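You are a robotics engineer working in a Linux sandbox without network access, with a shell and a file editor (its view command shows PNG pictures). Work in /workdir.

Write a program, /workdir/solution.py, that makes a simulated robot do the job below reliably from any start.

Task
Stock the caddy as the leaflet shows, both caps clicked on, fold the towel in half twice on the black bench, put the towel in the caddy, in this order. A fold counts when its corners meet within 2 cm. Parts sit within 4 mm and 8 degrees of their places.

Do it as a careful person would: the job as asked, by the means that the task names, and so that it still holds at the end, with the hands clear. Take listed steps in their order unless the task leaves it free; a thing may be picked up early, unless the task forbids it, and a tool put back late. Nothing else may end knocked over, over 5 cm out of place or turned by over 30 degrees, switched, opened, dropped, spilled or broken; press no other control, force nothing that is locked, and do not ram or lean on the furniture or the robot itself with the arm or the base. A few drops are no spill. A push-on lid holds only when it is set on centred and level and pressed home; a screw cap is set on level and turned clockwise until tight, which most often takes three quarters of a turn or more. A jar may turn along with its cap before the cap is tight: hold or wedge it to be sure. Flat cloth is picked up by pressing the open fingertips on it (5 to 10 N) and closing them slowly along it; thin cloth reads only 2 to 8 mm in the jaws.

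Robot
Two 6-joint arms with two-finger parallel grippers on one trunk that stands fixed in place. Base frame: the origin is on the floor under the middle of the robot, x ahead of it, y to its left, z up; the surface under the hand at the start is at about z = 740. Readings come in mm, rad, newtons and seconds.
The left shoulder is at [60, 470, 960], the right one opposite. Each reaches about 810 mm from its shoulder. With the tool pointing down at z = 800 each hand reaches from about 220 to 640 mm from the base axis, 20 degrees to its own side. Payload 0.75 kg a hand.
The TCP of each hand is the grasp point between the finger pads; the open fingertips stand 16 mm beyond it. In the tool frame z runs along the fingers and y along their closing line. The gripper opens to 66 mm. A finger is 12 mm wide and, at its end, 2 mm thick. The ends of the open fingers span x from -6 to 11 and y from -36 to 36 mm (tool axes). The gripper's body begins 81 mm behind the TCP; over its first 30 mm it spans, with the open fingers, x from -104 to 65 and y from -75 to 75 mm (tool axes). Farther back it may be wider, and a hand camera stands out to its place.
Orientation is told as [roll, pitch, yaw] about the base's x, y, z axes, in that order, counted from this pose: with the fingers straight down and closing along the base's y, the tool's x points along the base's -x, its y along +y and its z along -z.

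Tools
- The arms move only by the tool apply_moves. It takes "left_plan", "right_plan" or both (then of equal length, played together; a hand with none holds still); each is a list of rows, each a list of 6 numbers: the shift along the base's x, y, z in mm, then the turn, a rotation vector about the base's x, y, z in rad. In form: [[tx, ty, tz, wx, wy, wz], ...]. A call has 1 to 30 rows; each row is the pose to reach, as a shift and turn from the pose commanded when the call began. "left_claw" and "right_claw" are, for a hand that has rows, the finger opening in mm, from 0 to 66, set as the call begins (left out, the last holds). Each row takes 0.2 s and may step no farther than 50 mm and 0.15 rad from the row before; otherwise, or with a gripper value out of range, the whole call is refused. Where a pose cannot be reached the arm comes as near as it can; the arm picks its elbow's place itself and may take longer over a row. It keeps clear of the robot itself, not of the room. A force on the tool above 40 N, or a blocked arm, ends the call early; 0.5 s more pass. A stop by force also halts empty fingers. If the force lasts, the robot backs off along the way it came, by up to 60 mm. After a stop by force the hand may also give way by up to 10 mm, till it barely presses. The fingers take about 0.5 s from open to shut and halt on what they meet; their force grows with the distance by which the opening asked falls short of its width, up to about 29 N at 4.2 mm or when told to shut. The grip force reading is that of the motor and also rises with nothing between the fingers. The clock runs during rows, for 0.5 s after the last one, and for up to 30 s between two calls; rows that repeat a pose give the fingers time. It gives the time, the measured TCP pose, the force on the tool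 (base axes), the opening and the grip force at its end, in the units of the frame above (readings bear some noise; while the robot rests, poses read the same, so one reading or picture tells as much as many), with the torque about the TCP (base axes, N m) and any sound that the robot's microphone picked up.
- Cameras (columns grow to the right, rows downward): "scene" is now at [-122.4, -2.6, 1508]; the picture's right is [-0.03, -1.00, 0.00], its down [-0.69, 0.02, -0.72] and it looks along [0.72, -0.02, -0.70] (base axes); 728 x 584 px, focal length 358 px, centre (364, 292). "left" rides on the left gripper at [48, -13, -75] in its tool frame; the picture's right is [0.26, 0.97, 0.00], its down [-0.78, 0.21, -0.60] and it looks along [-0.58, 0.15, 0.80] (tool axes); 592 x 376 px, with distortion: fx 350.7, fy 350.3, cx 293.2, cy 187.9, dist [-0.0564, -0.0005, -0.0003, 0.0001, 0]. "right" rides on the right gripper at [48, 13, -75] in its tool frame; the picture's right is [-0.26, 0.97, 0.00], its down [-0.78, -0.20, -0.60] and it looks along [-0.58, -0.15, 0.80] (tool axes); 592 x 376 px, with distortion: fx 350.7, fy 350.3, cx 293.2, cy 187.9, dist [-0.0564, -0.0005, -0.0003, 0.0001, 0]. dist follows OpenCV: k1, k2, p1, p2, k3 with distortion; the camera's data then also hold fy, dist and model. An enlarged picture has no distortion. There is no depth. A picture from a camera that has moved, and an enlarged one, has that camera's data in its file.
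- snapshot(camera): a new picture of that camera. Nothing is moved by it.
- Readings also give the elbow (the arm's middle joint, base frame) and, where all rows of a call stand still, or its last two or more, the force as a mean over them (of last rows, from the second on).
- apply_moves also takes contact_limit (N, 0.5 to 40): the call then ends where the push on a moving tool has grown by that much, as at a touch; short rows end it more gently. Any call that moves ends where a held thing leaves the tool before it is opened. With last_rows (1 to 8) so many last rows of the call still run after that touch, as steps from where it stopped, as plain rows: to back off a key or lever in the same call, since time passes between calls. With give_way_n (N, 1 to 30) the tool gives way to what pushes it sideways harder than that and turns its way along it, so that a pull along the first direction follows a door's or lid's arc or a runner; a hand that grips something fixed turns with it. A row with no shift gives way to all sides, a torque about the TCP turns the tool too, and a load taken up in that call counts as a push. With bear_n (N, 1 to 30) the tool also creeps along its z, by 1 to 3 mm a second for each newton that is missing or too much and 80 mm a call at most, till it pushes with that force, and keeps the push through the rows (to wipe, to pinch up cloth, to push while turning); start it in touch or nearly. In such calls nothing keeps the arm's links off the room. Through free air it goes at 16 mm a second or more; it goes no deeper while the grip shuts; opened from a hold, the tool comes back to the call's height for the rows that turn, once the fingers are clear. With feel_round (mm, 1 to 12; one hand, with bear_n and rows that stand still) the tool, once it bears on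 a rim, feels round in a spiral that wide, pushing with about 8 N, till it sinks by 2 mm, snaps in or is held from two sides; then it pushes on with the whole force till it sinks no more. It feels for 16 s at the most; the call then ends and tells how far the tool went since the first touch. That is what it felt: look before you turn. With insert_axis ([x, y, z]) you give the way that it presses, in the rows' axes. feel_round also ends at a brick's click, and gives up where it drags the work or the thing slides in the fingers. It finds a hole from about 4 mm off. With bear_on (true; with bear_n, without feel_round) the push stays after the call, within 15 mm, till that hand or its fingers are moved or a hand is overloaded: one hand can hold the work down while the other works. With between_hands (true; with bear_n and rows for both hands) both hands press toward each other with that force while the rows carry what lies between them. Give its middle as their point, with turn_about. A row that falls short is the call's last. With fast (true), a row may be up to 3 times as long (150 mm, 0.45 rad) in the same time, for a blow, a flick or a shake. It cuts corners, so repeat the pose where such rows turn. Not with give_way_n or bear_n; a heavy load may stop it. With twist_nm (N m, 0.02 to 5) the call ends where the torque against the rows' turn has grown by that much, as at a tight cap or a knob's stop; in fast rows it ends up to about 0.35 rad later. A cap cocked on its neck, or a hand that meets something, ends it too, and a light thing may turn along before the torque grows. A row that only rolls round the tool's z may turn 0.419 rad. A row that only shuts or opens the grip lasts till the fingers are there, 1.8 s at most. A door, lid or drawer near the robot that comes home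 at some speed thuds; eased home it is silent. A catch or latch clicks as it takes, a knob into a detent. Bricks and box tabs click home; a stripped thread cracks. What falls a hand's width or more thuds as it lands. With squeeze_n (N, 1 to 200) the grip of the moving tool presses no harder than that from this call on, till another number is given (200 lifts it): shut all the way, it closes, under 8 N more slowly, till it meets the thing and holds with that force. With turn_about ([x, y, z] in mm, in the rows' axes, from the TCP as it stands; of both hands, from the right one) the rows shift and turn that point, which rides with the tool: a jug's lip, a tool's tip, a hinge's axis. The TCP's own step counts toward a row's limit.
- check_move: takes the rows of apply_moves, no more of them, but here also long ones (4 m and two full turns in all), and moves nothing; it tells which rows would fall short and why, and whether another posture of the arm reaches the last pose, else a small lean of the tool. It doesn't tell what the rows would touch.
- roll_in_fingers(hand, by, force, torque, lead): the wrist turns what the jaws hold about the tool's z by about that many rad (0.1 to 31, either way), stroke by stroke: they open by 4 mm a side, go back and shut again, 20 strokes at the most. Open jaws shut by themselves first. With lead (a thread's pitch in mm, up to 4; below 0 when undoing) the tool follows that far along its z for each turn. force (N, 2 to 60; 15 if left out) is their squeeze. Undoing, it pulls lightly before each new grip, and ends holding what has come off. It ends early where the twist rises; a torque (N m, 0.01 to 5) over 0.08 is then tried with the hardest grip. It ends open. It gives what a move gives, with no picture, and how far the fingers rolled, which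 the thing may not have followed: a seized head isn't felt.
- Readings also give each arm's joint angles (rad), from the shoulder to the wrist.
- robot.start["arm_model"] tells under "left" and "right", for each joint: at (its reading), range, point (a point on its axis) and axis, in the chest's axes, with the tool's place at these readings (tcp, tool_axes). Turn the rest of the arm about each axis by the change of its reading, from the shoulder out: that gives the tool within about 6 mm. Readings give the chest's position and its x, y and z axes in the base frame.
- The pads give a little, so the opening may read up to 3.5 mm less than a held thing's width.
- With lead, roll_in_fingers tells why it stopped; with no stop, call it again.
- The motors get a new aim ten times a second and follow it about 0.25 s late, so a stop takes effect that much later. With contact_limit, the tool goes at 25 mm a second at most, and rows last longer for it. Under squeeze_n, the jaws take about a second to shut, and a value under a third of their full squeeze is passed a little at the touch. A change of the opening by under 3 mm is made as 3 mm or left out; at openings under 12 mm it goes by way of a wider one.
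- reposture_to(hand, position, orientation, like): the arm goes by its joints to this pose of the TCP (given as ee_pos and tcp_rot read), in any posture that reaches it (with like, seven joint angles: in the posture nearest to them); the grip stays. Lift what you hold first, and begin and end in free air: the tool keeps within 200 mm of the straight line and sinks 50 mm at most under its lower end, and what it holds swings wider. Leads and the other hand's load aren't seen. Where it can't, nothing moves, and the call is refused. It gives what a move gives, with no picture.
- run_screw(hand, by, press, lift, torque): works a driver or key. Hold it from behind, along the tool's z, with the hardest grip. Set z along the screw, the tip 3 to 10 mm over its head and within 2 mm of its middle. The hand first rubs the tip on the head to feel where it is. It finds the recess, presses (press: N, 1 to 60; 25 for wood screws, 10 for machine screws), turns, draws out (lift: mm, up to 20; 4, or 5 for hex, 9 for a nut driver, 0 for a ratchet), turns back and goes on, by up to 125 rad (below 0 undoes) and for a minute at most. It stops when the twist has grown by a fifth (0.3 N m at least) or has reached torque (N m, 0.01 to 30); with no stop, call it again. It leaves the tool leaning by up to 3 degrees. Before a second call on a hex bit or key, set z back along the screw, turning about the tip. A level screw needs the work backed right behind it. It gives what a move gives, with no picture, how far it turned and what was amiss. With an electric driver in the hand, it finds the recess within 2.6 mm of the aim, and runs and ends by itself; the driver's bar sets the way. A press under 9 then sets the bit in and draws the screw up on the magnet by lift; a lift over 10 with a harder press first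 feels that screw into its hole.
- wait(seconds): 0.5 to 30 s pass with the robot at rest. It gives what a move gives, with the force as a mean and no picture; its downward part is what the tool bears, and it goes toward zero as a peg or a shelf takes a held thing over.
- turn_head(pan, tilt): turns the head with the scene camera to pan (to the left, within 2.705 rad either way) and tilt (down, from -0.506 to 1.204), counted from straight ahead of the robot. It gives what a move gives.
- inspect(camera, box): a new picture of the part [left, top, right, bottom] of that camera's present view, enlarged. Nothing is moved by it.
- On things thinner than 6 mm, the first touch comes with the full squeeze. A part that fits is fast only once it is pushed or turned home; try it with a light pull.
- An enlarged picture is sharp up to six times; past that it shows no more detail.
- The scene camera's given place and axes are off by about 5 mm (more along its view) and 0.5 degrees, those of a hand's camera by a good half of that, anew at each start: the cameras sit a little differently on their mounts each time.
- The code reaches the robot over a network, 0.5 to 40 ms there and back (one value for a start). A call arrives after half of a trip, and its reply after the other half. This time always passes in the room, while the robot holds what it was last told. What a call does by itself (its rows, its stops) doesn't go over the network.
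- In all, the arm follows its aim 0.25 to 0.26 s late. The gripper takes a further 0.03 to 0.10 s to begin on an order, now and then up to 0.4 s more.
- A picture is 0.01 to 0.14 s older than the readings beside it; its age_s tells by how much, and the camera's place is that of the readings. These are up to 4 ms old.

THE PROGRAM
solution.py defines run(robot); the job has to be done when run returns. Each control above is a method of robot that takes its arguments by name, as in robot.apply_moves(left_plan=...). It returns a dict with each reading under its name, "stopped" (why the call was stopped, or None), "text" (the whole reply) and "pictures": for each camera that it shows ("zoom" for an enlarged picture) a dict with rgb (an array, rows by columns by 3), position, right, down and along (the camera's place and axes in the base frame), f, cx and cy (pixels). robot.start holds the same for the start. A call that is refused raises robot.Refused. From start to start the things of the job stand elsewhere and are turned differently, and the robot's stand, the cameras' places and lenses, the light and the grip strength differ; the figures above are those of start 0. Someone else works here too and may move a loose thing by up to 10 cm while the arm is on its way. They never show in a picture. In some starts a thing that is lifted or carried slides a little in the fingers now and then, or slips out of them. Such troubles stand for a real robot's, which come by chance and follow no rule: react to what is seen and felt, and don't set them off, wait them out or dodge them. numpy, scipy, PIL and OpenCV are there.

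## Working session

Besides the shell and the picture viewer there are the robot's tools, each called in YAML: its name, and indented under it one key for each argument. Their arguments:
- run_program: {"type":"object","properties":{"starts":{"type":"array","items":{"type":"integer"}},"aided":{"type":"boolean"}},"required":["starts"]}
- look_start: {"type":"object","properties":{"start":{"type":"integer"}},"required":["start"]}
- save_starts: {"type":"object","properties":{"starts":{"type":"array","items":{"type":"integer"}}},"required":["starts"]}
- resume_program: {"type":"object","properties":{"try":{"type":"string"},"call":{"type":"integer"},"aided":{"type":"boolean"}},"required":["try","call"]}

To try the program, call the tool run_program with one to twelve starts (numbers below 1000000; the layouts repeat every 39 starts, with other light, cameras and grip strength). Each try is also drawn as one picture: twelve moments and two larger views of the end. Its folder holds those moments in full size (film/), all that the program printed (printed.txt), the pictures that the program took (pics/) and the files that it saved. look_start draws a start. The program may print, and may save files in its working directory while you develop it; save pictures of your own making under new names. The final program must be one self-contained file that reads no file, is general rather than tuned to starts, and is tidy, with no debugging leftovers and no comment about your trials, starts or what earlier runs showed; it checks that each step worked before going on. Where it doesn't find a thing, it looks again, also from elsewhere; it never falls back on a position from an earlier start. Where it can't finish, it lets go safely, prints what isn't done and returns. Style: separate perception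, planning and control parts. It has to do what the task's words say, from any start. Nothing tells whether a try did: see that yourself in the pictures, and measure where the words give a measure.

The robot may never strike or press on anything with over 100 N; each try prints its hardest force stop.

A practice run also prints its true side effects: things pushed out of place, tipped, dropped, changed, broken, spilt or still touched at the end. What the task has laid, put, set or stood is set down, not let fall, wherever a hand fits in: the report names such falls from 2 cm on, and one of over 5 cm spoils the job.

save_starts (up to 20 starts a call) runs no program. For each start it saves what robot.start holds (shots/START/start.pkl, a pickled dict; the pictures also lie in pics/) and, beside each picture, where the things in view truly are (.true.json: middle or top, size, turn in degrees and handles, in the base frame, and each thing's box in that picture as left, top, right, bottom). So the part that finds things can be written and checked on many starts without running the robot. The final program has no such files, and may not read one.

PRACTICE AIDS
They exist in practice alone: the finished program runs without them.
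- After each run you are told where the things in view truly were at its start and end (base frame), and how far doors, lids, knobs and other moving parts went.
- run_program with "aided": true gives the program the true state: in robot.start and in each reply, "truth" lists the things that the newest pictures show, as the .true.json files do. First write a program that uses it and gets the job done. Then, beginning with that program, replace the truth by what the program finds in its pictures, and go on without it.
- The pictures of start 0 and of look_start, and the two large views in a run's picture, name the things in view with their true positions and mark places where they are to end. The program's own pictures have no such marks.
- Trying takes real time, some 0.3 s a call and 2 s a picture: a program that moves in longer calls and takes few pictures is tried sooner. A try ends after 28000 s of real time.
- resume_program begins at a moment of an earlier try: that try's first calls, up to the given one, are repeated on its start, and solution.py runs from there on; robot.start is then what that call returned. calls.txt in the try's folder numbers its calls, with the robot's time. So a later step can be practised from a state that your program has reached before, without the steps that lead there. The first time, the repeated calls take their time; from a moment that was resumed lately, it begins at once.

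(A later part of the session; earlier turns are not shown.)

```bash
cd /workdir; cat src/q_parts.py
```

```text
DOWN = [0.0, 0.0, -1.0]
PARK = vec(340, 480, 1030)
HAND_SLACK = (0.04, 8, 6)


class Held:
    """A part in the jaws: its kind, its pose in the tool frame, and how much too high the arm read it."""

    def __init__(self, kind, pose, bias):
        self.kind, self.pose, self.bias = kind, pose, bias

    def tcp(self, foot, rotation):
        return foot - rotation @ self.pose.origin

    def upright(self, rotation):
        """These tool axes, tilted so that the part stands upright."""
        return turn_between(rotation @ self.pose.axes[:, 2], UP) @ rotation


class Hands:
    """Taking parts up and setting them down, guided by the hand cameras."""

    def __init__(self, rig, eyes):
        self.rig, self.eyes = rig, eyes

    def rise(self, arm, level):
        """Waypoints that lift the fingertips to a level, if they are below it."""
        position, rotation = arm.pose()
        short = level - (position + fingertip(rotation))[2]
        if short <= 0:
            return []
        position = position + short * UP
        slack = max(0.0, arm.chain.stretch(position, rotation) - 0.96) * arm.chain.length
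        return [(position - slack * along(arm.chain.outward(position)), rotation)]

    def park(self, *arms):
        paths = {arm: self.rise(arm, BENCH + 125) + [(PARK * [1, SIDES[arm.side], 1], TOOL_DOWN)] for arm in arms}
        for arm, path in paths.items():
            if norm(arm.pose()[0] - path[-1][0]) > 25:
                self.rig.travel({arm: path})
            self.rig.anchor(arm)

    def go_over(self, arm, position, rotation, level, **options):
        """Go to a pose from above, the fingertips at this level or higher on the way."""
        over = at_height(position, max(position[2], level - fingertip(rotation)[2]))
        self.rig.travel({arm: self.rise(arm, level) + [(over, rotation), (position, rotation)]}, **options)

    def choose(self, arm, grasps, foot):
        """The first grasp that the robot can take up without meeting itself."""
        for grasp in grasps[:12]:
            poses = [(grasp.tcp(foot, rise), grasp.rotation) for rise in (grasp.hover, 0)]
            if foot[0] > STAND_FRONT + 130 or self.rig.can_reach(arm, poses):
                return grasp
        raise Failure("there is no clear way to grip it")

    def look(self, arm, bare):
        """The hand camera's view; for a part on the bare bench, without the towel, which may hide some of it."""
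        view = self.eyes.hand(arm)
        if bare:
            hide_towel(view)
        return view

    def sight(self, arm, kind, foot, bare):
        sighting = fit_part(self.look(arm, bare), kind, Pose(foot), (20, 20, 4), HAND_SLACK)
        dev_part("sight", arm, sighting, foot)  # dev
        if not sighting.sure:
            raise Failure(f"the {kind.name} is not where it was")
        return sighting.under_grip

    def find_below(self, arm, kind, foot, bare):
        """The foot of the part nearest to where it is expected."""
        view = self.look(arm, bare)
        leeway = 3 + 18 * (1 - view.tool.axes[2, 2] ** 2)
        guesses = [foot] + [other.foot for other in find_parts(view, kind, lambda point: foot[2])]
        for guess in sorted(guesses, key=lambda guess: norm(guess - foot)):
            sighting = fit_part(view, kind, Pose(guess), (24, 24, leeway + 1), HAND_SLACK)
            dev_part("below", arm, sighting, foot)  # dev
            if sighting.sure and norm(sighting.foot - foot) < 130:
                return at_height(sighting.under_grip, foot[2] + np.clip(sighting.foot[2] - foot[2], -leeway, leeway))
        raise Failure(f"the {kind.name} is not where it was")

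    def reach_for(self, arm, part, plan, level):
        """Bring the open hand to rest just over a part, following it if it is moved."""
        kind, seen, foot = part.kind, part.foot, arm.offset(part.foot)
        for _ in range(5):
            planned = foot
            grasp = self.choose(arm, plan(seen, foot), foot)
            dev_log("grasp", arm.side, kind.name, seen, "yaw", grasp.yaw, "lean", grasp.lean, "shift", grasp.shift)  # dev
            self.go_over(arm, grasp.tcp(foot, grasp.hover), grasp.rotation, level, **{f"{arm.side}_claw": grasp.opening})
            foot = self.find_below(arm, kind, foot, part.on_bench)
            for _ in range(6):
                if norm(foot - planned) > 32 or grasp.stretch(arm.chain, foot) > FULL_STRETCH + 0.002:
                    break
                self.rig.travel({arm: [(grasp.tcp(foot, grasp.near), grasp.rotation)]}, 120)
                self.rig.settle({arm: (grasp.tcp(foot, grasp.near), grasp.rotation)}, 2.5, 2)
                before, foot = foot, self.find_below(arm, kind, foot, part.on_bench)
                if norm((foot - before)[:2]) < 3.5:
                    return grasp, foot
            if norm(foot - planned) > 32:
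                seen = seen + (foot - planned) * [1, 1, 0]
        raise Failure(f"the {kind.name} does not keep still")

    def grip(self, arm, part, plan, level):
        """Shut the fingers on a part; plan(foot as seen, foot as read) gives the grasps to choose from."""
        kind = part.kind
        grasp, foot = self.reach_for(arm, part, plan, level)
        for _ in range(3):
            self.rig.travel({arm: [(grasp.tcp(foot), grasp.rotation)]}, 80)
            self.rig.settle({arm: (grasp.tcp(foot), grasp.rotation)}, 2.0, 1)
            self.rig.relax(arm)
            foot = self.sight(arm, kind, foot, part.on_bench)
            miss = grasp.tcp(foot) - arm.pose()[0]
            dev_log("miss", miss)  # dev
            if norm(miss) > 14:
                raise Failure(f"the {kind.name} moved away from the fingers")
            if norm(miss[:2]) < 3 and abs(miss[2]) < 2:
                break
        if abs(grasp.lean) < 0.35 and part.by_scene:
            arm.offset.learn(part.foot, foot)
        self.rig.claw([arm], 0, squeeze_n=200)
        if not -9 < arm.opening - kind.width < 4:
            self.rig.claw([arm], grasp.opening)
            raise Failure(f"the fingers did not close on the {kind.name}")
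        in_hand = Pose(*arm.pose()).inverse() @ Pose(foot)
        arm.held = Held(kind, in_hand.shifted([0, -in_hand(kind.tips * UP)[1], 0]), foot[2] - part.foot[2])
        return grasp

    def check_hold(self, arm, view):
        """See how the part now sits in the jaws."""
        held = arm.held
        if arm.opening < held.kind.width - 12:
            raise Failure(f"the {held.kind.name} slipped from the fingers")
        for pivot in (0.0, 0.3, -0.3, 0.6, -0.6):
            guess = view.tool @ held.pose.turned(turn([0, pivot, 0]), vec(2, 0, 9))
            sighting = fit_part(view, held.kind, guess, (8, 2, 10), (0.06, 4, 4))
            dev_held(arm, view, sighting)  # dev
            if sighting.sure:
                held.pose = view.tool.inverse() @ sighting.pose
                break
        return view.tool @ held.pose

    def carry(self, arm, goal, rotation, obstacles):
        """Lift the held part and carry it, as low as may be, to over a goal."""
        held, tool = arm.held, Pose(*arm.pose())
        foot = tool(held.pose.origin)
        level = plan_carry(held.kind, (foot, tool), (goal, Pose(held.tcp(goal, rotation), rotation)), obstacles)
        dev_log("carry at", level - BENCH)  # dev
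        self.rig.travel({arm: [(held.tcp(at_height(foot, level), tool.axes), tool.axes),
                               (held.tcp(at_height(goal, level), rotation), rotation)]}, 180)

    def set_down(self, arm, spot, rotation):
        """Stand the held part on the spot below, without pressing on it, and let go; gives where it stands."""
        held = arm.held
        self.check_hold(arm, self.eyes.hand(arm))
        if (Pose(*arm.pose()) @ held.pose).tilt > 0.12:
            rotation = held.upright(rotation)
        level = spot[2] + held.bias + np.median([1.0] + arm.sinking)
        height = held.tcp(at_height(spot, level + held.kind.gap), rotation)[2]
        self.rig.sink(arm, max(height, level + 4 - fingertip(rotation)[2]), rotation)
        self.rig.relax(arm)
        dev_log("drop from", held.kind.name, dev_near(held.kind, spot), "over", round(arm.pose()[0][2] - held.tcp(at_height(spot, level + held.kind.gap), rotation)[2], 1), arm.sinking)  # dev
        stood = self.let_go(arm)
        if stood is not None:
            arm.sinking.append(stood[2] - spot[2] - held.bias)
        return stood

    def let_go(self, arm, skew=np.eye(3)):
        """Open the fingers, centre them about the part and draw them off it; gives where it stands."""
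        held, arm.held = arm.held, None
        kind = held.kind
        position, rotation = arm.pose()
        guess = Pose(position + skew @ rotation @ held.pose.origin)
        self.rig.claw([arm], min(66, kind.width + 16))
        view = self.eyes.hand(arm, skew)
        sighting = fit_part(view, kind, guess, (8, 8, 6), HAND_SLACK)
        dev_part("let go", arm, sighting, guess.origin)  # dev
        foot = sighting.foot if sighting.sure else guess.origin
        position = view.tool.origin + view.tool.axes[:, 1] * view.tool.inverse()(foot + kind.tips * UP)[1]
        back = rotation[:, 2] / rotation[2, 2] * 0.5 + UP * 0.5
        clear = foot[2] + kind.solid.height + 12 - (position + fingertip(rotation))[2]
        self.rig.travel({arm: [(position + 2 * UP, rotation), (position + max(clear, 15) * back, rotation)]}, 80)
        self.rig.anchor(arm)
        return foot if sighting.sure else None


class Stocker:
    """Fills the caddy's seats."""

    def __init__(self, rig, eyes, hands):
        self.rig, self.eyes, self.hands = rig, eyes, hands
        self.filled, self.tried, self.clicked = [], set(), set()
        self.caddy = self.towel = self.arm = self.helper = None
        self.parts = []
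        self.skew = None
        self.caddy_read = self.caddy_then = None

    # ---- looking over the bench

    def bench_view(self):
        return self.eyes.scene(vec(STAND_FRONT, -600, BENCH), vec(860, 600, BENCH + 60))

    def find_caddy(self, view):
        """The caddy's pose as the scene camera sees it."""
        guesses = guess_caddy(view)
        if guesses:
            close = self.eyes.around(guesses[0](38 * along(0)), 190, 100)
            guesses += [self.caddy] * (self.caddy is not None)
            best = max((fit_caddy(close, self.filled, guess, THICK_PEG / 4, 24, (0.002, 0.06, 10, 0.1))
                        for guess in guesses), key=lambda sighting: sighting.quality, default=None)
            dev_caddy("scene caddy", best)  # dev
            if best and best.quality > 0.5:
                return best.pose
        raise Failure("the caddy is not to be seen")

    def ground(self, point):
        """The height that a part at this point stands on; None where no part can be."""
        x, y, _ = self.caddy.inverse()(point)
        if min(arm.chain.least_lean(point) for arm in self.rig.arms.values()) > 1.15 or point[0] < STAND_FRONT:
            return None
        if abs(x) < TRAY_HALF[0] and abs(y) < TRAY_HALF[1]:
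            return BENCH + TRAY_FLOOR
        if 0 < x < 200 and abs(y) < 108:
            return BENCH + RIM
        if x > 270 and abs(y) < 300:
            return None
        return self.towel.top if self.towel.depth(point) > 20 else BENCH

    def hide_filled(self, view, caddy):
        for seat in self.filled:
            hide_part(view, seat.kind, Pose(caddy(seat.foot)))

    def survey(self):
        """Find the caddy, the towel and the loose parts."""
        self.hands.park(*self.rig.arms.values())
        view = self.bench_view()
        self.towel, self.caddy = Towel(view), self.find_caddy(view)
        self.arm, self.helper = sorted(self.rig.arms.values(), key=lambda arm: norm(arm.chain.shoulder - self.caddy.origin))
        self.hide_filled(view, self.caddy)
        wanted = [seat.kind for seat in LEAFLET if seat not in self.filled]
        self.candidates = {kind: find_parts(view, kind, self.ground) for kind in set(wanted)}
        self.parts = [part for kind, found in self.candidates.items() for part in found[:wanted.count(kind)]]
        dev_log("survey", *[x for p in self.parts for x in (p.kind.name, p.foot, p.quality)])  # dev

    def pick_out(self, kind):
        """The part of this kind to take next, seen from close; and that view."""
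        likely = sorted((part for part in self.parts if part.kind is kind), key=lambda part: self.arm.chain.least_lean(part.foot))
        for rough in likely + [other for other in self.candidates[kind][:5] if other not in likely]:
            view = self.eyes.around(rough.foot, 85)
            part = fit_part(view, kind, rough.pose, (10, 10, 0), (0.01, 8, 0.1))
            dev_part("scene", None, part, rough.foot)  # dev
            if not part.sure and -30 < self.towel.depth(part.foot) < 25:
                bare = copy.deepcopy(view)
                hide_towel(bare)
                part = fit_part(bare, kind, rough.pose, (10, 10, 0), (0.01, 8, 0.1))
                dev_part("scene, bare", None, part, rough.foot)  # dev
            if part.sure or part.quality > 0.35:
                self.parts = [other for other in self.parts if other is not rough]
                return part, view
        part = self.search(kind)
        return part, self.eyes.around(part.foot, 85)

    def search(self, kind):
        """Look over the bench for a part with the hand cameras."""
        for arm in (self.helper, self.arm):
            for x, y in ((270, 420), (290, 190), (470, 420), (450, 170), (600, 330)):
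                position = vec(x, y * SIDES[arm.side], BENCH + 230)
                rotation = tool_axes(arm.chain.outward(position), max(0.0, arm.chain.least_lean(position)))
                self.hands.go_over(arm, position, rotation, BENCH + 200, **{f"{arm.side}_claw": 66.0})
                view = self.eyes.hand(arm)
                self.hide_filled(view, self.caddy_by_arm())
                for part in find_parts(view, kind, self.ground):
                    dev_part("search", arm, part, part.foot)  # dev
                    if part.quality > 0.5:
                        self.hands.park(arm)
                        part.pose, part.by_scene = part.pose.shifted(part.foot - arm.offset(part.foot)), False
                        return part
            self.hands.park(arm)
        raise Failure(f"the {kind.name} is not to be seen")

    def obstacles(self):
        obstacles = Obstacles()
        obstacles.add_caddy(self.caddy)
        for part in self.parts:
            obstacles.add_part(part.kind, part.foot)
        return obstacles

    def planner(self, arm, kind, onward, towel, shifts=(0.0,)):
        def plan(seen, foot):
            obstacles = self.obstacles()
            if seen[2] < towel.top - 3:
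                obstacles.add_towel(towel, seen)
            obstacles.shift(foot - seen)
            return plan_grasps(arm.chain, kind, foot, obstacles, onward, shifts)
        return plan

    # ---- bringing a part within reach

    def is_covered(self, part, view):
        """Whether the towel's edge lies on a part."""
        if not part.on_bench or part.kind.solid.height > 30 or self.towel.depth(part.foot) < -45:
            return False
        top = part.foot + edge_ring(part.kind.solid.height * UP, part.kind.solid.radius - 4, 36)[:, :3]
        return view.sample(towel_tint(view), view.project(top)[:, None]).sum() > 1.5

    def uncover(self, part, view):
        """Draw a part out from under the towel's edge."""
        arm = min(self.rig.arms.values(), key=lambda arm: arm.chain.least_lean(part.foot))
        edge = Towel(view, base=part.foot[2] + part.kind.solid.height)
        plan = self.planner(arm, part.kind, lambda lean: 0.0, edge, (0, -7, 7, -12, 12, -16, 16, -20, 20))
        obstacles, solid = self.obstacles(), part.kind.solid
        ways = [along(angle) for angle in np.radians(np.arange(0, 360, 15))]
        way = max(ways, key=lambda way: min(-self.towel.depth(part.foot + 55 * way) - solid.radius,
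                                            obstacles.clearance(part_points(part.kind, part.foot + 55 * way))))
        free = min(ways, key=lambda way: edge.depth(part.foot + solid.radius * way))
        grasp, foot = self.hands.reach_for(arm, part, plan, BENCH + 76)
        over = foot + (7 if solid.core else 10) * free + (solid.height + 10) * UP - fingertip(grasp.rotation)
        down = over - (20 if solid.core else 14) * UP
        self.rig.travel({arm: [(over + 8 * UP, grasp.rotation)]}, 60, **{f"{arm.side}_claw": 0.0})
        self.rig.settle({arm: (over, grasp.rotation)})
        self.rig.travel({arm: [(down, grasp.rotation), (down + (55 + solid.core / 2) * way, grasp.rotation)]}, 40)
        self.hands.park(arm)

    def pass_on(self, part):
        """The far hand stands the part on the towel, where the other one can take it."""
        arm = self.helper
        onward = Relay(arm, self.arm, self.towel, self.obstacles()).cost
        grasp = self.hands.grip(arm, part, self.planner(arm, part.kind, onward, self.towel), BENCH + 76)
        relay = Relay(arm, self.arm, self.towel, self.obstacles())
        spot = relay.spot(grasp.lean)
        goal = at_height(arm.offset(spot), spot[2])
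        rotation = tool_axes(arm.chain.outward(goal), grasp.lean)
        dev_log("relay", goal, "lean", grasp.lean)  # dev
        self.hands.carry(arm, goal, rotation, self.obstacles())
        stood = self.hands.set_down(arm, goal, rotation)
        self.hands.park(arm)
        if stood is not None and abs(grasp.lean) < 0.35:
            seen = fit_part(self.eyes.around(spot, 85), part.kind, Pose(spot), (24, 24, 0), (0.01, 8, 0.1))
            dev_part("scene", None, seen, spot)  # dev
            if seen.sure:
                arm.offset.learn(seen.foot, stood)

    # ---- putting a part on its seat

    def inspect(self):
        """Look at the caddy with the empty hand, to learn how that hand is turned and where it reads the caddy."""
        arm = self.arm
        guess = self.caddy_by_arm()
        for back, height in ((70, 148), (45, 175), (100, 165)):
            position = guess(at_height(THICK_PEG - [back, 0, 0], height))
            rotation = tool_axes(arm.chain.outward(position), max(0.1, arm.chain.least_lean(position)))
            self.hands.go_over(arm, position, rotation, BENCH + 125, **{f"{arm.side}_claw": 66.0})
            view = self.eyes.hand(arm)
            sighting = refit_caddy(view, self.filled, guess)
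            dev_caddy("hand caddy", sighting, guess)  # dev
            if sighting.share > 0.72:
                break
        else:
            raise Failure("the hand camera does not make out the caddy")
        self.skew = turn(heading(self.caddy.axes[:, 0]) * UP) @ sighting.pose.axes.T
        self.caddy_read, self.caddy_then = sighting.pose.turned(self.skew, view.tool.origin), self.caddy
        arm.offset.learn(self.caddy.origin, self.caddy_read.origin)
        dev_log("skew", np.degrees(turn_of(self.skew)), "caddy", self.caddy_read.origin)  # dev
        self.hands.park(arm)

    def track_caddy(self):
        """Follow the caddy with the scene camera, past the hand."""
        view = self.eyes.around(self.caddy(38 * along(0)), 230, 100)
        for span in (12, 110):
            sighting = fit_caddy(view, self.filled, self.caddy, THICK_PEG / 4, span, (0.002, 0.05, 10, 0.1))
            dev_caddy("track", sighting)  # dev
            if sighting.share > 0.58 and sighting.contrast > 0.65:
                self.caddy = sighting.pose
                return

    def caddy_by_arm(self):
        """The caddy's pose in the stocking arm's readings."""
        if self.caddy_read is None:
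            return Pose(self.arm.offset(self.caddy.origin), self.caddy.axes)
        shift = self.caddy(THICK_PEG) - self.caddy_then(THICK_PEG)
        swing = wrap(heading(self.caddy.axes[:, 0]) - heading(self.caddy_then.axes[:, 0]))
        if norm(shift[:2]) < 2 and abs(swing) < 0.015:
            return self.caddy_read
        return self.caddy_read.turned(turn(swing * UP), self.caddy_read(THICK_PEG)).shifted(shift * [1, 1, 0])

    def aim_at(self, seat, caddy, height, rotation):
        """The pose, as the arm reads it, that holds the part upright at this height over its seat."""
        rotation = self.arm.held.upright(rotation)
        return self.arm.held.tcp(caddy(at_height(seat.aim, height)), rotation), self.skew.T @ rotation

    def line_up(self, seat, rotation):
        """Bring the held part over its seat by the hand camera; gives the caddy's pose."""
        arm, caddy = self.arm, self.caddy_by_arm()
        for attempt in range(4):
            target = self.aim_at(seat, caddy, seat.top + 7, rotation)
            self.rig.travel({arm: [target]}, 100)
            self.rig.settle({arm: target}, 1.0, 3)
            view = self.eyes.hand(arm, self.skew)
            part = self.hands.check_hold(arm, view)
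            hide_part(view, seat.kind, part)
            sighting = fit_caddy(view, self.filled, caddy, at_height(seat.foot, seat.top), 8, (0.004, 0.02, 4, 1.5))
            dev_caddy("above", sighting, caddy)  # dev
            if sighting.share > 0.53:
                caddy = sighting.pose
            miss = caddy.inverse()(part.origin) - seat.aim
            dev_log("line up miss", miss, "tilt", np.degrees(part.tilt)); dev_true(seat)  # dev
            if norm(miss[:2]) < 1.3 and part.tilt < 0.04:
                break
        return caddy

    def lower(self, seat, caddy, rotation):
        """Slide the part down onto its seat, feeling for the way where it catches; tells whether it got there."""
        arm = self.arm
        for height in sorted({max(seat.foot[2] - 1, seat.top - depth) for depth in (9, 17, 99)}, reverse=True):
            position, axes = self.aim_at(seat, caddy, height, rotation)
            if position[2] > arm.pose()[0][2]:
                continue
            self.rig.move(arm, position, axes, speed=50)
            lag = arm.pose()[0] - position
            dev_log("lower", height, "lag", lag)  # dev
            if lag[2] > 5.5:
                before = arm.pose()[0]
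                self.rig.stay([arm], 4, bear_n=8, insert_axis=DOWN, feel_round=5)
                if before[2] - arm.pose()[0][2] < 1.5:
                    return False
                caddy = caddy.shifted((arm.pose()[0] - position) * [1, 1, 0])
        return True

    def click_on(self, seat, caddy, rotation):
        """Set a cap on its stud and press it home; tells whether it clicked."""
        position, axes = self.aim_at(seat, caddy, seat.top, rotation)
        said = self.rig.move(self.arm, position, axes, speed=40)["text"]
        for force, width in ((16, 5), (24, 4)):
            if "snap" not in said:
                said = self.rig.stay([self.arm], 4, bear_n=force, insert_axis=DOWN, feel_round=width)["text"]
                went = self.arm.pose()[0] - position
                if went[2] > -4 or norm(went[:2]) > 5:
                    break
        if "snap" in said:
            self.clicked.add(seat)
        return seat in self.clicked

    def press_home(self, seat):
        """Press a cap that lies on its stud with the shut fingers."""
        arm = self.arm
        top = self.caddy_by_arm()(seat.foot + CAP.solid.height * UP)
        rotation = tool_axes(arm.chain.outward(top), max(0.0, arm.chain.least_lean(top + 30 * UP)))
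        over = top - fingertip(rotation) + 10 * UP
        self.hands.go_over(arm, over, rotation, BENCH + 135, **{f"{arm.side}_claw": 0.0})
        self.rig.settle({arm: (over, rotation)})
        self.rig.stay([arm], 12, bear_n=22, insert_axis=DOWN)
        self.hands.park(arm)

    def put_in(self, seat, part):
        arm = self.arm
        place = self.caddy(at_height(seat.foot, seat.top + 15))
        least = max(arm.chain.least_lean(place), arm.chain.least_lean(self.caddy(seat.foot) + 15 * UP)) + 0.06
        plan = self.planner(arm, seat.kind, lambda lean: 0.0 if lean >= least else np.inf, self.towel)
        grasp = self.hands.grip(arm, part, plan, BENCH + (76 if part.foot[1] * SIDES[arm.side] < 150 else 125))
        rotation = tool_axes(arm.chain.outward(place), grasp.lean)
        before = self.caddy_by_arm()(at_height(seat.foot - [85, 0, 0], RIM))
        self.hands.carry(arm, before, rotation, self.obstacles())
        self.hands.check_hold(arm, self.eyes.hand(arm))
        self.track_caddy()
        before = self.caddy_by_arm()(at_height(seat.foot - [70, 0, 0], seat.top + 16))
        self.rig.travel({arm: [(arm.held.tcp(before, rotation), rotation),
                               self.aim_at(seat, self.caddy_by_arm(), seat.top + 16, rotation)]}, 150)
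        self.tried.add(seat)
        for _ in range(4):
            if (self.click_on if seat.kind is CAP else self.lower)(seat, self.line_up(seat, rotation), rotation):
                break
            position, axes = arm.pose()
            self.rig.travel({arm: [(at_height(position, self.aim_at(seat, self.caddy_by_arm(), seat.top + 16, rotation)[0][2]), axes)]}, 60)
            self.rig.anchor(arm)
            self.track_caddy()
        else:
            raise Failure(f"the {seat.kind.name} does not go on")
        self.hands.let_go(arm, self.skew)
        dev_true(seat)  # dev

    def is_seated(self, seat):
        foot = self.caddy(seat.foot)
        sighting = fit_part(self.eyes.around(foot, 70, 80), seat.kind, Pose(foot), (2, 2, 10), (0.03, 1.5, 4))
        miss = sighting.foot - foot
        dev_log("seated", seat.kind.name[:3], miss, np.degrees(sighting.pose.tilt), sighting.share, sighting.contrast)  # dev
        return sighting.quality > 0.2 and norm(miss[:2]) < 6 and abs(miss[2]) < 6

    def put_aside(self, arm):
        """Stand a part that is still held where it can be taken again."""
        if arm.held is None or arm.opening < arm.held.kind.width - 12:
            arm.held = None
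            return
        position, rotation = arm.pose()
        lean = float(np.arccos(-rotation[2, 2]))
        if arm is self.arm and norm((position - self.caddy(THICK_PEG))[:2]) < 160:
            spot = self.caddy(vec(20, 0, TRAY_FLOOR))
            self.caddy_read = None
        else:
            spot = Relay(arm, self.arm, self.towel, self.obstacles()).spot(lean)
        goal = at_height(arm.offset(spot), spot[2])
        rotation = tool_axes(arm.chain.outward(goal), lean)
        self.hands.carry(arm, goal, rotation, self.obstacles())
        self.hands.set_down(arm, goal, rotation)

    def advance(self, seat):
        """One step toward filling a seat."""
        self.survey()
        if self.caddy_read is None:
            self.inspect()
        if seat in self.tried and self.is_seated(seat):
            if seat.kind is CAP and seat not in self.clicked:
                self.press_home(seat)
                self.clicked.add(seat)
            else:
                self.filled.append(seat)
            return
        self.clicked.discard(seat)
        part, view = self.pick_out(seat.kind)
        if self.is_covered(part, view):
            self.uncover(part, view)
        elif self.arm.chain.least_lean(part.foot + 10 * UP) > 0.55:
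            self.pass_on(part)
        else:
            self.put_in(seat, part)
```

```bash
cd /workdir; cat src/r_cloth.py src/s_job.py
```

```text
TOWEL_SIZES = [(410, 305), (410, 148), (210, 160)]


class Pinch:
    """A way to take up cloth: the opening, the push, the fingers' tilt toward the cloth, how far in from
    the edge the inner finger stands, how far the hand goes inward as it shuts, and the least and most it then holds."""

    def __init__(self, opening, force, tilt, reach, sweep, least, most):
        self.opening, self.force, self.tilt = opening, force, tilt
        self.reach, self.sweep, self.least, self.most = reach, sweep, least, most


RIDGE_PINCH = Pinch(54, 5, 0.0, 0, 0, 1.5, 7.5)
END_PINCH = Pinch(60, 12, 0.105, 46, 0, 5.5, 30)
STACK_PINCH = Pinch(66, 12, 0.26, 48, 28, 7.5, 30)
P = dict(off=0, y=150, inset=67, twist=0, back=6.5, gain=1.45, side=-0.5, arc=65, late=52, low=30, at=62, release=26, tilt=-25, cock=None, rel=None, stroke=0, open=40, rise=0, high=128, mid=10, end=30, pn=6, f1a=0.44, f1b=0.57, f1m=0.5, unp=3, aside=50, f1z=7, f1s=22)  # dev


class Folder:
    """Folds the towel and lays it in the tray."""

    def __init__(self, rig, eyes, hands, stocker):
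        self.rig, self.eyes, self.hands, self.stocker = rig, eyes, hands, stocker
        self.known = self.turned = self.stowed = False
        self.folds = self.misses = 0
        self.holding = set()

    def see(self):
        """The towel, as the scene camera sees it from close; its area tells how often it is folded."""
        self.hands.park(*self.rig.arms.values())
        rough = Towel(self.stocker.bench_view())
        folds = int(np.clip(np.round(np.log2(TOWEL_LENGTH * TOWEL_WIDTH / rough.area)), 0, 2))
        view = self.eyes.scene(rough.outline.min(0) - [45, 45, 30], rough.outline.max(0) + [45, 45, 30])
        towel = Towel(view, 2 ** folds)
        dev_towel(towel)  # dev
        return towel, folds

    def guide(self, paths, speed, **options):
        """Lead the fingertips through waypoints."""
        self.rig.travel({arm: [(tips - fingertip(axes), axes) for tips, axes in path] for arm, path in paths.items()},
                        speed, **options)

    def hover(self, spots, opening):
        """Bring the open fingertips to rest just over spots on the towel."""
        targets = {arm: (tips + 13 * UP - fingertip(axes), axes) for arm, (tips, axes) in spots.items()}
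        paths = {}
        for arm, (position, axes) in targets.items():
            here, now = arm.pose()
            paths[arm] = [(here + max(0.0, position[2] + 25 - here[2]) * UP, now),
                          (position + np.clip(here[2] - position[2], 25, 60) * UP, axes), (position, axes)]
        self.rig.travel(paths,
                        **{f"{arm.side}_claw": float(opening) for arm in spots})
        self.rig.settle(targets, 2.0, 2)

    def edge_by_hand(self, arm, edge, outward, layers):
        """A point of the towel's edge that the arm expects here, as its camera finds it."""
        found = Towel(self.eyes.hand(arm), layers).edge(edge, outward, span=24)
        dev_log("edge", arm.side, found, "d", (found - edge) @ outward)  # dev
        return found

    def corrections(self, edges, layers):
        """Hover over edges, each a point, its outward direction and the hand's yaw; tells how far off they are."""
        self.hover({arm: (point + 2 * UP, arm.chain.reaching(point + 40 * UP, yaw)) for arm, (point, _, yaw) in edges.items()}, 40)
        return {arm: (self.edge_by_hand(arm, point, outward, layers) - point) * [1, 1, 0]
                for arm, (point, outward, _) in edges.items()}

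    def pinch(self, spots, way, inward=np.zeros(3)):
        """Press the fingertips on the spots below them and shut them slowly."""
        rig, arms = self.rig, list(spots)
        pressing = {"bear_n": way.force + 3 * min(self.misses, 2), "insert_axis": DOWN}
        rig.settle({arm: (tips + 10 * UP - fingertip(axes), axes) for arm, (tips, axes) in spots.items()}, 1.5, 3)
        self.guide({arm: [spot] for arm, spot in spots.items()}, 60)
        rig.stay(arms, 5, **pressing)
        dev_log("pressed", *[arm.pose()[0] + fingertip(axes) - tips for arm, (tips, axes) in spots.items()]); self.pe = [arm.pose()[0] + fingertip(axes) - tips for arm, (tips, axes) in spots.items()]  # dev
        rig.send({arm: [(arm.aim[0] + inward * way.sweep * row / 8, arm.aim[1]) for row in range(1, 9)] for arm in arms},
                 squeeze_n=6, **pressing, **{f"{arm.side}_claw": 0.0 for arm in arms})
        self.holding.update(arms)
        rig.claw(arms, 0, 2, squeeze_n=200, **pressing)
        grips = {arm: arm.pose()[0] + fingertip(axes) for arm, (_, axes) in spots.items()}
        self.guide({arm: [(grips[arm] + 25 * UP + 8 * inward, axes)] for arm, (_, axes) in spots.items()}, 60)
        dev_log("RES op", *[arm.opening for arm in arms])  # dev
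        if not all(way.least < arm.opening < way.most for arm in arms):
            self.misses += min(arm.opening for arm in arms) < way.least
            self.guide({arm: [(grips[arm] + P["unp"] * UP, axes)] for arm, (_, axes) in spots.items()}, 60)
            self.release(arms, way.opening, np.zeros(3))
            raise Failure("the fingers did not catch the towel cleanly")
        self.misses = 0
        for arm in arms:
            rig.anchor(arm)

    def take_edge(self, arm, edge, outward, layers, way):
        """Pinch up all layers at a point of the edge, one finger on the bench; gives that point as the arm reads it."""
        yaw = heading(outward) + np.pi / 2
        yaw += np.pi * (np.cos(yaw - arm.chain.outward(edge)) < 0)
        tilt = turn(way.tilt * np.cross(UP, outward))

        def spot(edge):
            tips = at_height(edge - outward * (way.reach - way.opening / 2 * np.cos(way.tilt)),
                             BENCH + max(way.opening / 2 * np.sin(way.tilt), 4.5 * layers))
            return tips, arm.chain.leaning(tips, yaw, tilt)

        self.hover({arm: spot(edge)}, way.opening)
        edge = self.edge_by_hand(arm, edge, outward, layers)
        self.pinch({arm: spot(edge)}, way, -outward)
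        return edge

    def release(self, arms, opening, stroke):
        """Open the fingers and stroke the pinched cloth flat with the inner one as they leave.

        Of two hands, the one with more in its jaws goes first, past the towel's edge: the other keeps
        the towel from coming along if it has caught on a fingertip.
        """
        for arm in sorted(arms, key=lambda arm: -arm.opening):
            self.rig.claw([arm], opening, 2)
            self.holding.discard(arm)
            position, axes = arm.pose()
            aside = P["aside"] * axes[:, 0] * [1, 1, 0] * (len(arms) > 1)
            off = stroke + 12 * unit(stroke) + 25 * UP
            self.rig.travel({arm: [(position + step, axes) for step in (stroke, off + aside)]}, 110)
            self.rig.travel({arm: [(arm.pose()[0] + 35 * UP, axes)]}, 110, **{f"{arm.side}_claw": 60.0})
        self.hands.park(*arms)

    def drop(self, arm):
        """Let go of the cloth, if the hand has it, from low down."""
        position, axes = arm.pose()
        if arm in self.holding:
            self.holding.remove(arm)
            self.rig.move(arm, at_height(position, min(position[2], BENCH + 60)), speed=80)
            self.rig.claw([arm], 44, 2)

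    def fold_lengthwise(self, towel):
        """Lift the towel by its middle line with both hands, and lay it down doubled."""
        arms = list(self.rig.arms.values())
        front = min(towel.corner(-1, 1)[0], towel.corner(-1, -1)[0], self.stocker.caddy(-TRAY_HALF[0] * along(0))[0] - 8)
        crest = vec(max(370.0, front + 20), P["y"], BENCH + P["f1z"])
        handy = 1 if towel.middle[0] < 413 else -1
        edges, inward, hems, spots, paths = {}, {}, {}, {}, {}
        for arm in arms:
            side = SIDES[arm.side]
            edges[arm], ahead = towel.midway(towel.corner(-1, side), towel.corner(1, side))
            inward[arm] = side * np.cross(ahead, UP)
            hems[arm] = towel.edge(towel.corner(handy, side) + 30 * inward[arm], handy * ahead), handy * ahead
        shifts = self.corrections({arm: (arm.offset(hem), way, heading(inward[arm])) for arm, (hem, way) in hems.items()}, 1)
        dev_log("RES sh", *[round(s[0], 1) for s in shifts.values()])  # dev
        for arm, (hem, _) in hems.items():
            edges[arm] = towel.edge(edges[arm], -inward[arm]) + arm.offset(hem) - hem + shifts[arm] + P["off"] * towel.ahead
            tips = at_height(edges[arm] + 16 * inward[arm], towel.top + 1)
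            spots[arm] = tips, arm.chain.leaning(tips, heading(inward[arm]))
        self.hover(spots, RIDGE_PINCH.opening)
        for arm, (tips, axes) in spots.items():
            found = self.edge_by_hand(arm, edges[arm], -inward[arm], 1)
            spots[arm] = tips + (found - edges[arm]) * [1, 1, 0], axes
        self.pinch(spots, RIDGE_PINCH)
        for arm, (tips, axes) in spots.items():
            side = SIDES[arm.side]
            end = at_height(arm.offset(crest + [0, side * (TOWEL_LENGTH / 2 - 17), 0]), crest[2])
            paths[arm] = [(at_height(tips, 900), arm.chain.leaning(at_height(tips, 900), heading(inward[arm])))]
            for share in np.linspace(0, 1, 12):
                tips = end + [155 * (1 - share), 0, 145 * (1 - share) ** 1.25]
                paths[arm].append((tips, arm.chain.leaning(tips, -side * np.pi / 2, turn([0, -np.interp(share, [0, P["f1m"], 1], [P["f1a"], P["f1b"], 0.7]), 0]))))
        self.guide({arm: path[:2] for arm, path in paths.items()}, 120)
        self.guide({arm: path[2:] for arm, path in paths.items()}, 80)
        self.release(arms, 24, -P["f1s"] * along(0))

    def fold_across(self, strip):
        """Carry the strip's left end over onto its right end."""
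        arm, way = self.rig.left, END_PINCH
        hems = [strip.edge(strip.corner(1, side) - 35 * side * strip.left, strip.ahead) for side in (1, -1)]
        left = unit(hems[0] - hems[1])
        ahead = np.cross(left, UP)
        moving, lying = (strip.edge(hem + 35 * side * left - P["inset"] * ahead, side * left) for hem, side in zip(hems, (1, -1)))
        goal = arm.offset(lying)
        goal = goal + self.corrections({arm: (goal, -left, heading(ahead))}, 2)[arm]
        self.take_edge(arm, arm.offset(moving), left, 2, way)
        rest = Towel(self.eyes.around(lying, 130, 10), 2)
        drawn = rest.edge(lying, -left, 20) - lying
        moved = P["gain"] * drawn + rest.edge(hems[1] + drawn, ahead) - (hems[1] + drawn) + ahead * (self.pe[0] @ ahead)
        b0 = dev_corners()[1]  # dev
        position, axes = arm.pose()
        start, end = position + fingertip(axes), at_height(goal + moved + (way.reach + P["back"]) * left + P["side"] * ahead, BENCH + P["low"])
        landing = arm.chain.reaching(at_height(end - 30 * left, BENCH + 60), heading(ahead))
        swing = turn_of(landing @ axes.T)
        path = [(at_height(start + share * (end - start),
                           np.interp(share, [0, 0.15, 0.6, 1], [start[2], BENCH + P["arc"], BENCH + P["arc"], BENCH + P["late"]])),
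                 turn(share * swing) @ axes) for share in np.linspace(0.05, 1, 20)]
        self.guide({arm: path}, 100)
        self.eyes.hand(arm); dev_log("PICL", self.rig.calls)  # dev
        b1 = b0  # dev
        self.rig.settle({arm: (path[-1][0] - fingertip(landing), landing)}, 1.5, 2)
        self.guide({arm: [(end, landing)]}, 60)
        err = arm.pose()[0] + fingertip(landing) - end  # dev
        self.release([arm], 44, -30 * left)
        self.eyes.around(lying, 110, 10); dev_log("RES mv", drawn[1].round(), moved[0].round(), "sl", (dev_corners()[1] - b1)[:2].round(), "pe", self.pe[0][:2].round(), "le", err[:2].round())  # dev

    def swivel(self, stack, angle):
        """Press on the folded towel and turn it where it lies."""
        arm, pressing = self.rig.left, {"bear_n": P["pn"], "insert_axis": DOWN}
        tips = at_height(arm.offset(stack.middle), stack.top)
        axes = tool_axes(arm.chain.outward(tips) - angle / 2)
        self.hover({arm: (tips, axes)}, 60)
        self.guide({arm: [(tips, axes)]}, 60)
        self.rig.stay([arm], 5, **pressing)
        for _ in range(2):
            position, axes = arm.aim
            self.rig.send({arm: [(position, turn(share * angle / 2 * UP) @ axes) for share in np.linspace(0, 1, 17)[1:]]}, **pressing)
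        self.rig.move(arm, arm.pose()[0] + 40 * UP)
        self.hands.park(arm)

    def stow(self, stack):
        """Take the folded towel by its closed end and draw it over the rim into the tray."""
        arm, way, tray = self.stocker.arm, STACK_PINCH, self.stocker.caddy_by_arm()
        outward, drawn = -stack.left, -tray.axes[:, 1]
        edge = stack.edge((stack.corner(1, -1) + stack.corner(-1, -1)) / 2 + (P["at"] - 75) * stack.ahead, outward)
        self.take_edge(arm, arm.offset(edge), outward, 4, way)
        position, axes = arm.pose()
        start = position + fingertip(axes)
        dev_zoom(self.rig, [start + [150, 250, -40], start - [150, 100, -50]]); dev_log("PICA", self.rig.calls)  # dev
        last = TRAY_HALF[1] - P["end"]

        def over(far, height, tilt):
            return (at_height(tray.origin + far * drawn + (P["at"] - 75) * tray.axes[:, 0], BENCH + height),
                    turn(np.radians(tilt) * np.cross(UP, drawn)) @ tool_axes(heading(tray.axes[:, 0])))

        cock = P["tilt"] if P["cock"] is None else P["cock"]
        rel = cock if P["rel"] is None else P["rel"]
        path = [(at_height(start + 40 * outward, BENCH + 45), axes), over(-170, P["high"], P["tilt"]), over(P["mid"], P["high"], P["tilt"]),
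                over(last - 12, 42, cock), over(last, TRAY_FLOOR + P["release"], cock), over(last, TRAY_FLOOR + P["release"], rel)]
        self.guide({arm: path[:3]}, 110)
        dev_zoom(self.rig, [tray.origin + [150, 300, 0], tray.origin - [150, 130, -150]]); dev_log("PICH", self.rig.calls)  # dev
        self.guide({arm: path[3:]}, 80)
        dev_zoom(self.rig, [tray.origin + [150, 300, 0], tray.origin - [150, 130, -150]]); dev_log("PICB", self.rig.calls)  # dev
        self.release([arm], P["open"], np.zeros(3))

    def advance(self):
        """One step toward the folded towel in the tray, and a look at what came of it."""
        self.stocker.track_caddy()
        towel, folds = self.see()
        if folds == 0:
            self.fold_lengthwise(towel)
        elif folds == 1:
            self.fold_across(towel)
        elif not self.turned:
            self.swivel(towel, np.pi)
            self.turned = True
        else:
            self.stow(towel)
        towel, folds = self.see()
        if folds == 2 and self.turned and not self.stowed and towel.middle[1] > -200: dev_rep("W", self.rig, True)  # dev
        self.stowed = folds == 2 and np.abs(self.stocker.caddy.inverse()(towel.middle)[:2]).max() < 50
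        dev_log("RES is", round(towel.length), round(towel.width))  # dev
        if not self.stowed and not np.allclose([towel.length, towel.width], TOWEL_SIZES[folds], atol=35):
            raise Failure(f"the towel measures {towel.length:.0f} by {towel.width:.0f} mm")
        self.folds = folds


class Job:
    """The whole task; each step is checked, and tried again where it went wrong."""

    def __init__(self, robot):
        self.troubles = (Failure, robot.Refused)
        self.rig = Rig(robot)
        self.eyes = Eyes(self.rig)
        self.hands = Hands(self.rig, self.eyes)
        self.stocker = Stocker(self.rig, self.eyes, self.hands)
        self.folder = Folder(self.rig, self.eyes, self.hands, self.stocker)

    def prepare(self):
        """Find the things, and show each hand camera its fingers against the bright towel."""
        for arm in self.rig.arms.values():
            self.rig.anchor(arm)
        self.stocker.survey()
        towel = self.stocker.towel
        for arm in self.rig.arms.values():
            position = towel.middle + 90 * SIDES[arm.side] * towel.left - 60 * towel.ahead + 130 * UP
            lean = max(0.0, arm.chain.least_lean(position) + 0.1)
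            self.rig.travel({arm: [(position, tool_axes(arm.chain.outward(position) / 2, lean))]})
            self.eyes.hand(arm)
            self.hands.park(arm)
        self.folder.known = True

    def free_hands(self):
        """Set down whatever is held, and take the hands out of the way."""
        for arm in self.rig.arms.values():
            for step in (self.stocker.put_aside, self.folder.drop, self.hands.park):
                try:
                    step(arm)
                except self.troubles as trouble:
                    dev_log("RES FREE", str(trouble)[:70])  # dev
                    print(f"While freeing the {arm.side} hand: {trouble}")

    def keep_at(self, step, is_done, setbacks):
        """Repeat a step till its work is seen to be done; tells whether it is."""
        for _ in range(setbacks + 5):
            try:
                step()
            except self.troubles as trouble:
                print(f"Setback: {trouble}")
                dev_log("RES FAIL", self.rig.calls, str(trouble)[:70]); dev_bench(self.rig)  # dev
                self.free_hands()
                setbacks -= 1
            if is_done() or setbacks < 0:
                break
        return is_done()

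    def do(self):
        """Work through the task in its order; gives what is left undone."""
        stocker, folder = self.stocker, self.folder
        steps = [("finding the things", self.prepare, lambda: folder.known, 2)]
        steps += [(seat.name, lambda seat=seat: stocker.advance(seat), lambda seat=seat: seat in stocker.filled, 5) for seat in LEAFLET]
        steps += [("the towel's first fold", folder.advance, lambda: folder.folds >= 1, 3),
                  ("the towel's second fold", folder.advance, lambda: folder.folds >= 2, 3),
                  ("the towel in the caddy", folder.advance, lambda: folder.stowed, 3)]
        while steps and self.keep_at(*steps[0][1:]):
            dev_step(steps[0][0], self)  # dev
            steps.pop(0)
        self.free_hands()
        return [step[0] for step in steps]


def run(robot):
    dev_variant()  # dev
    undone = Job(robot).do()
    dev_log("RES undone", len(undone))  # dev
    print("Not done: " + "; ".join(undone) + "." if undone else "The caddy is stocked and the folded towel lies in it.")
```

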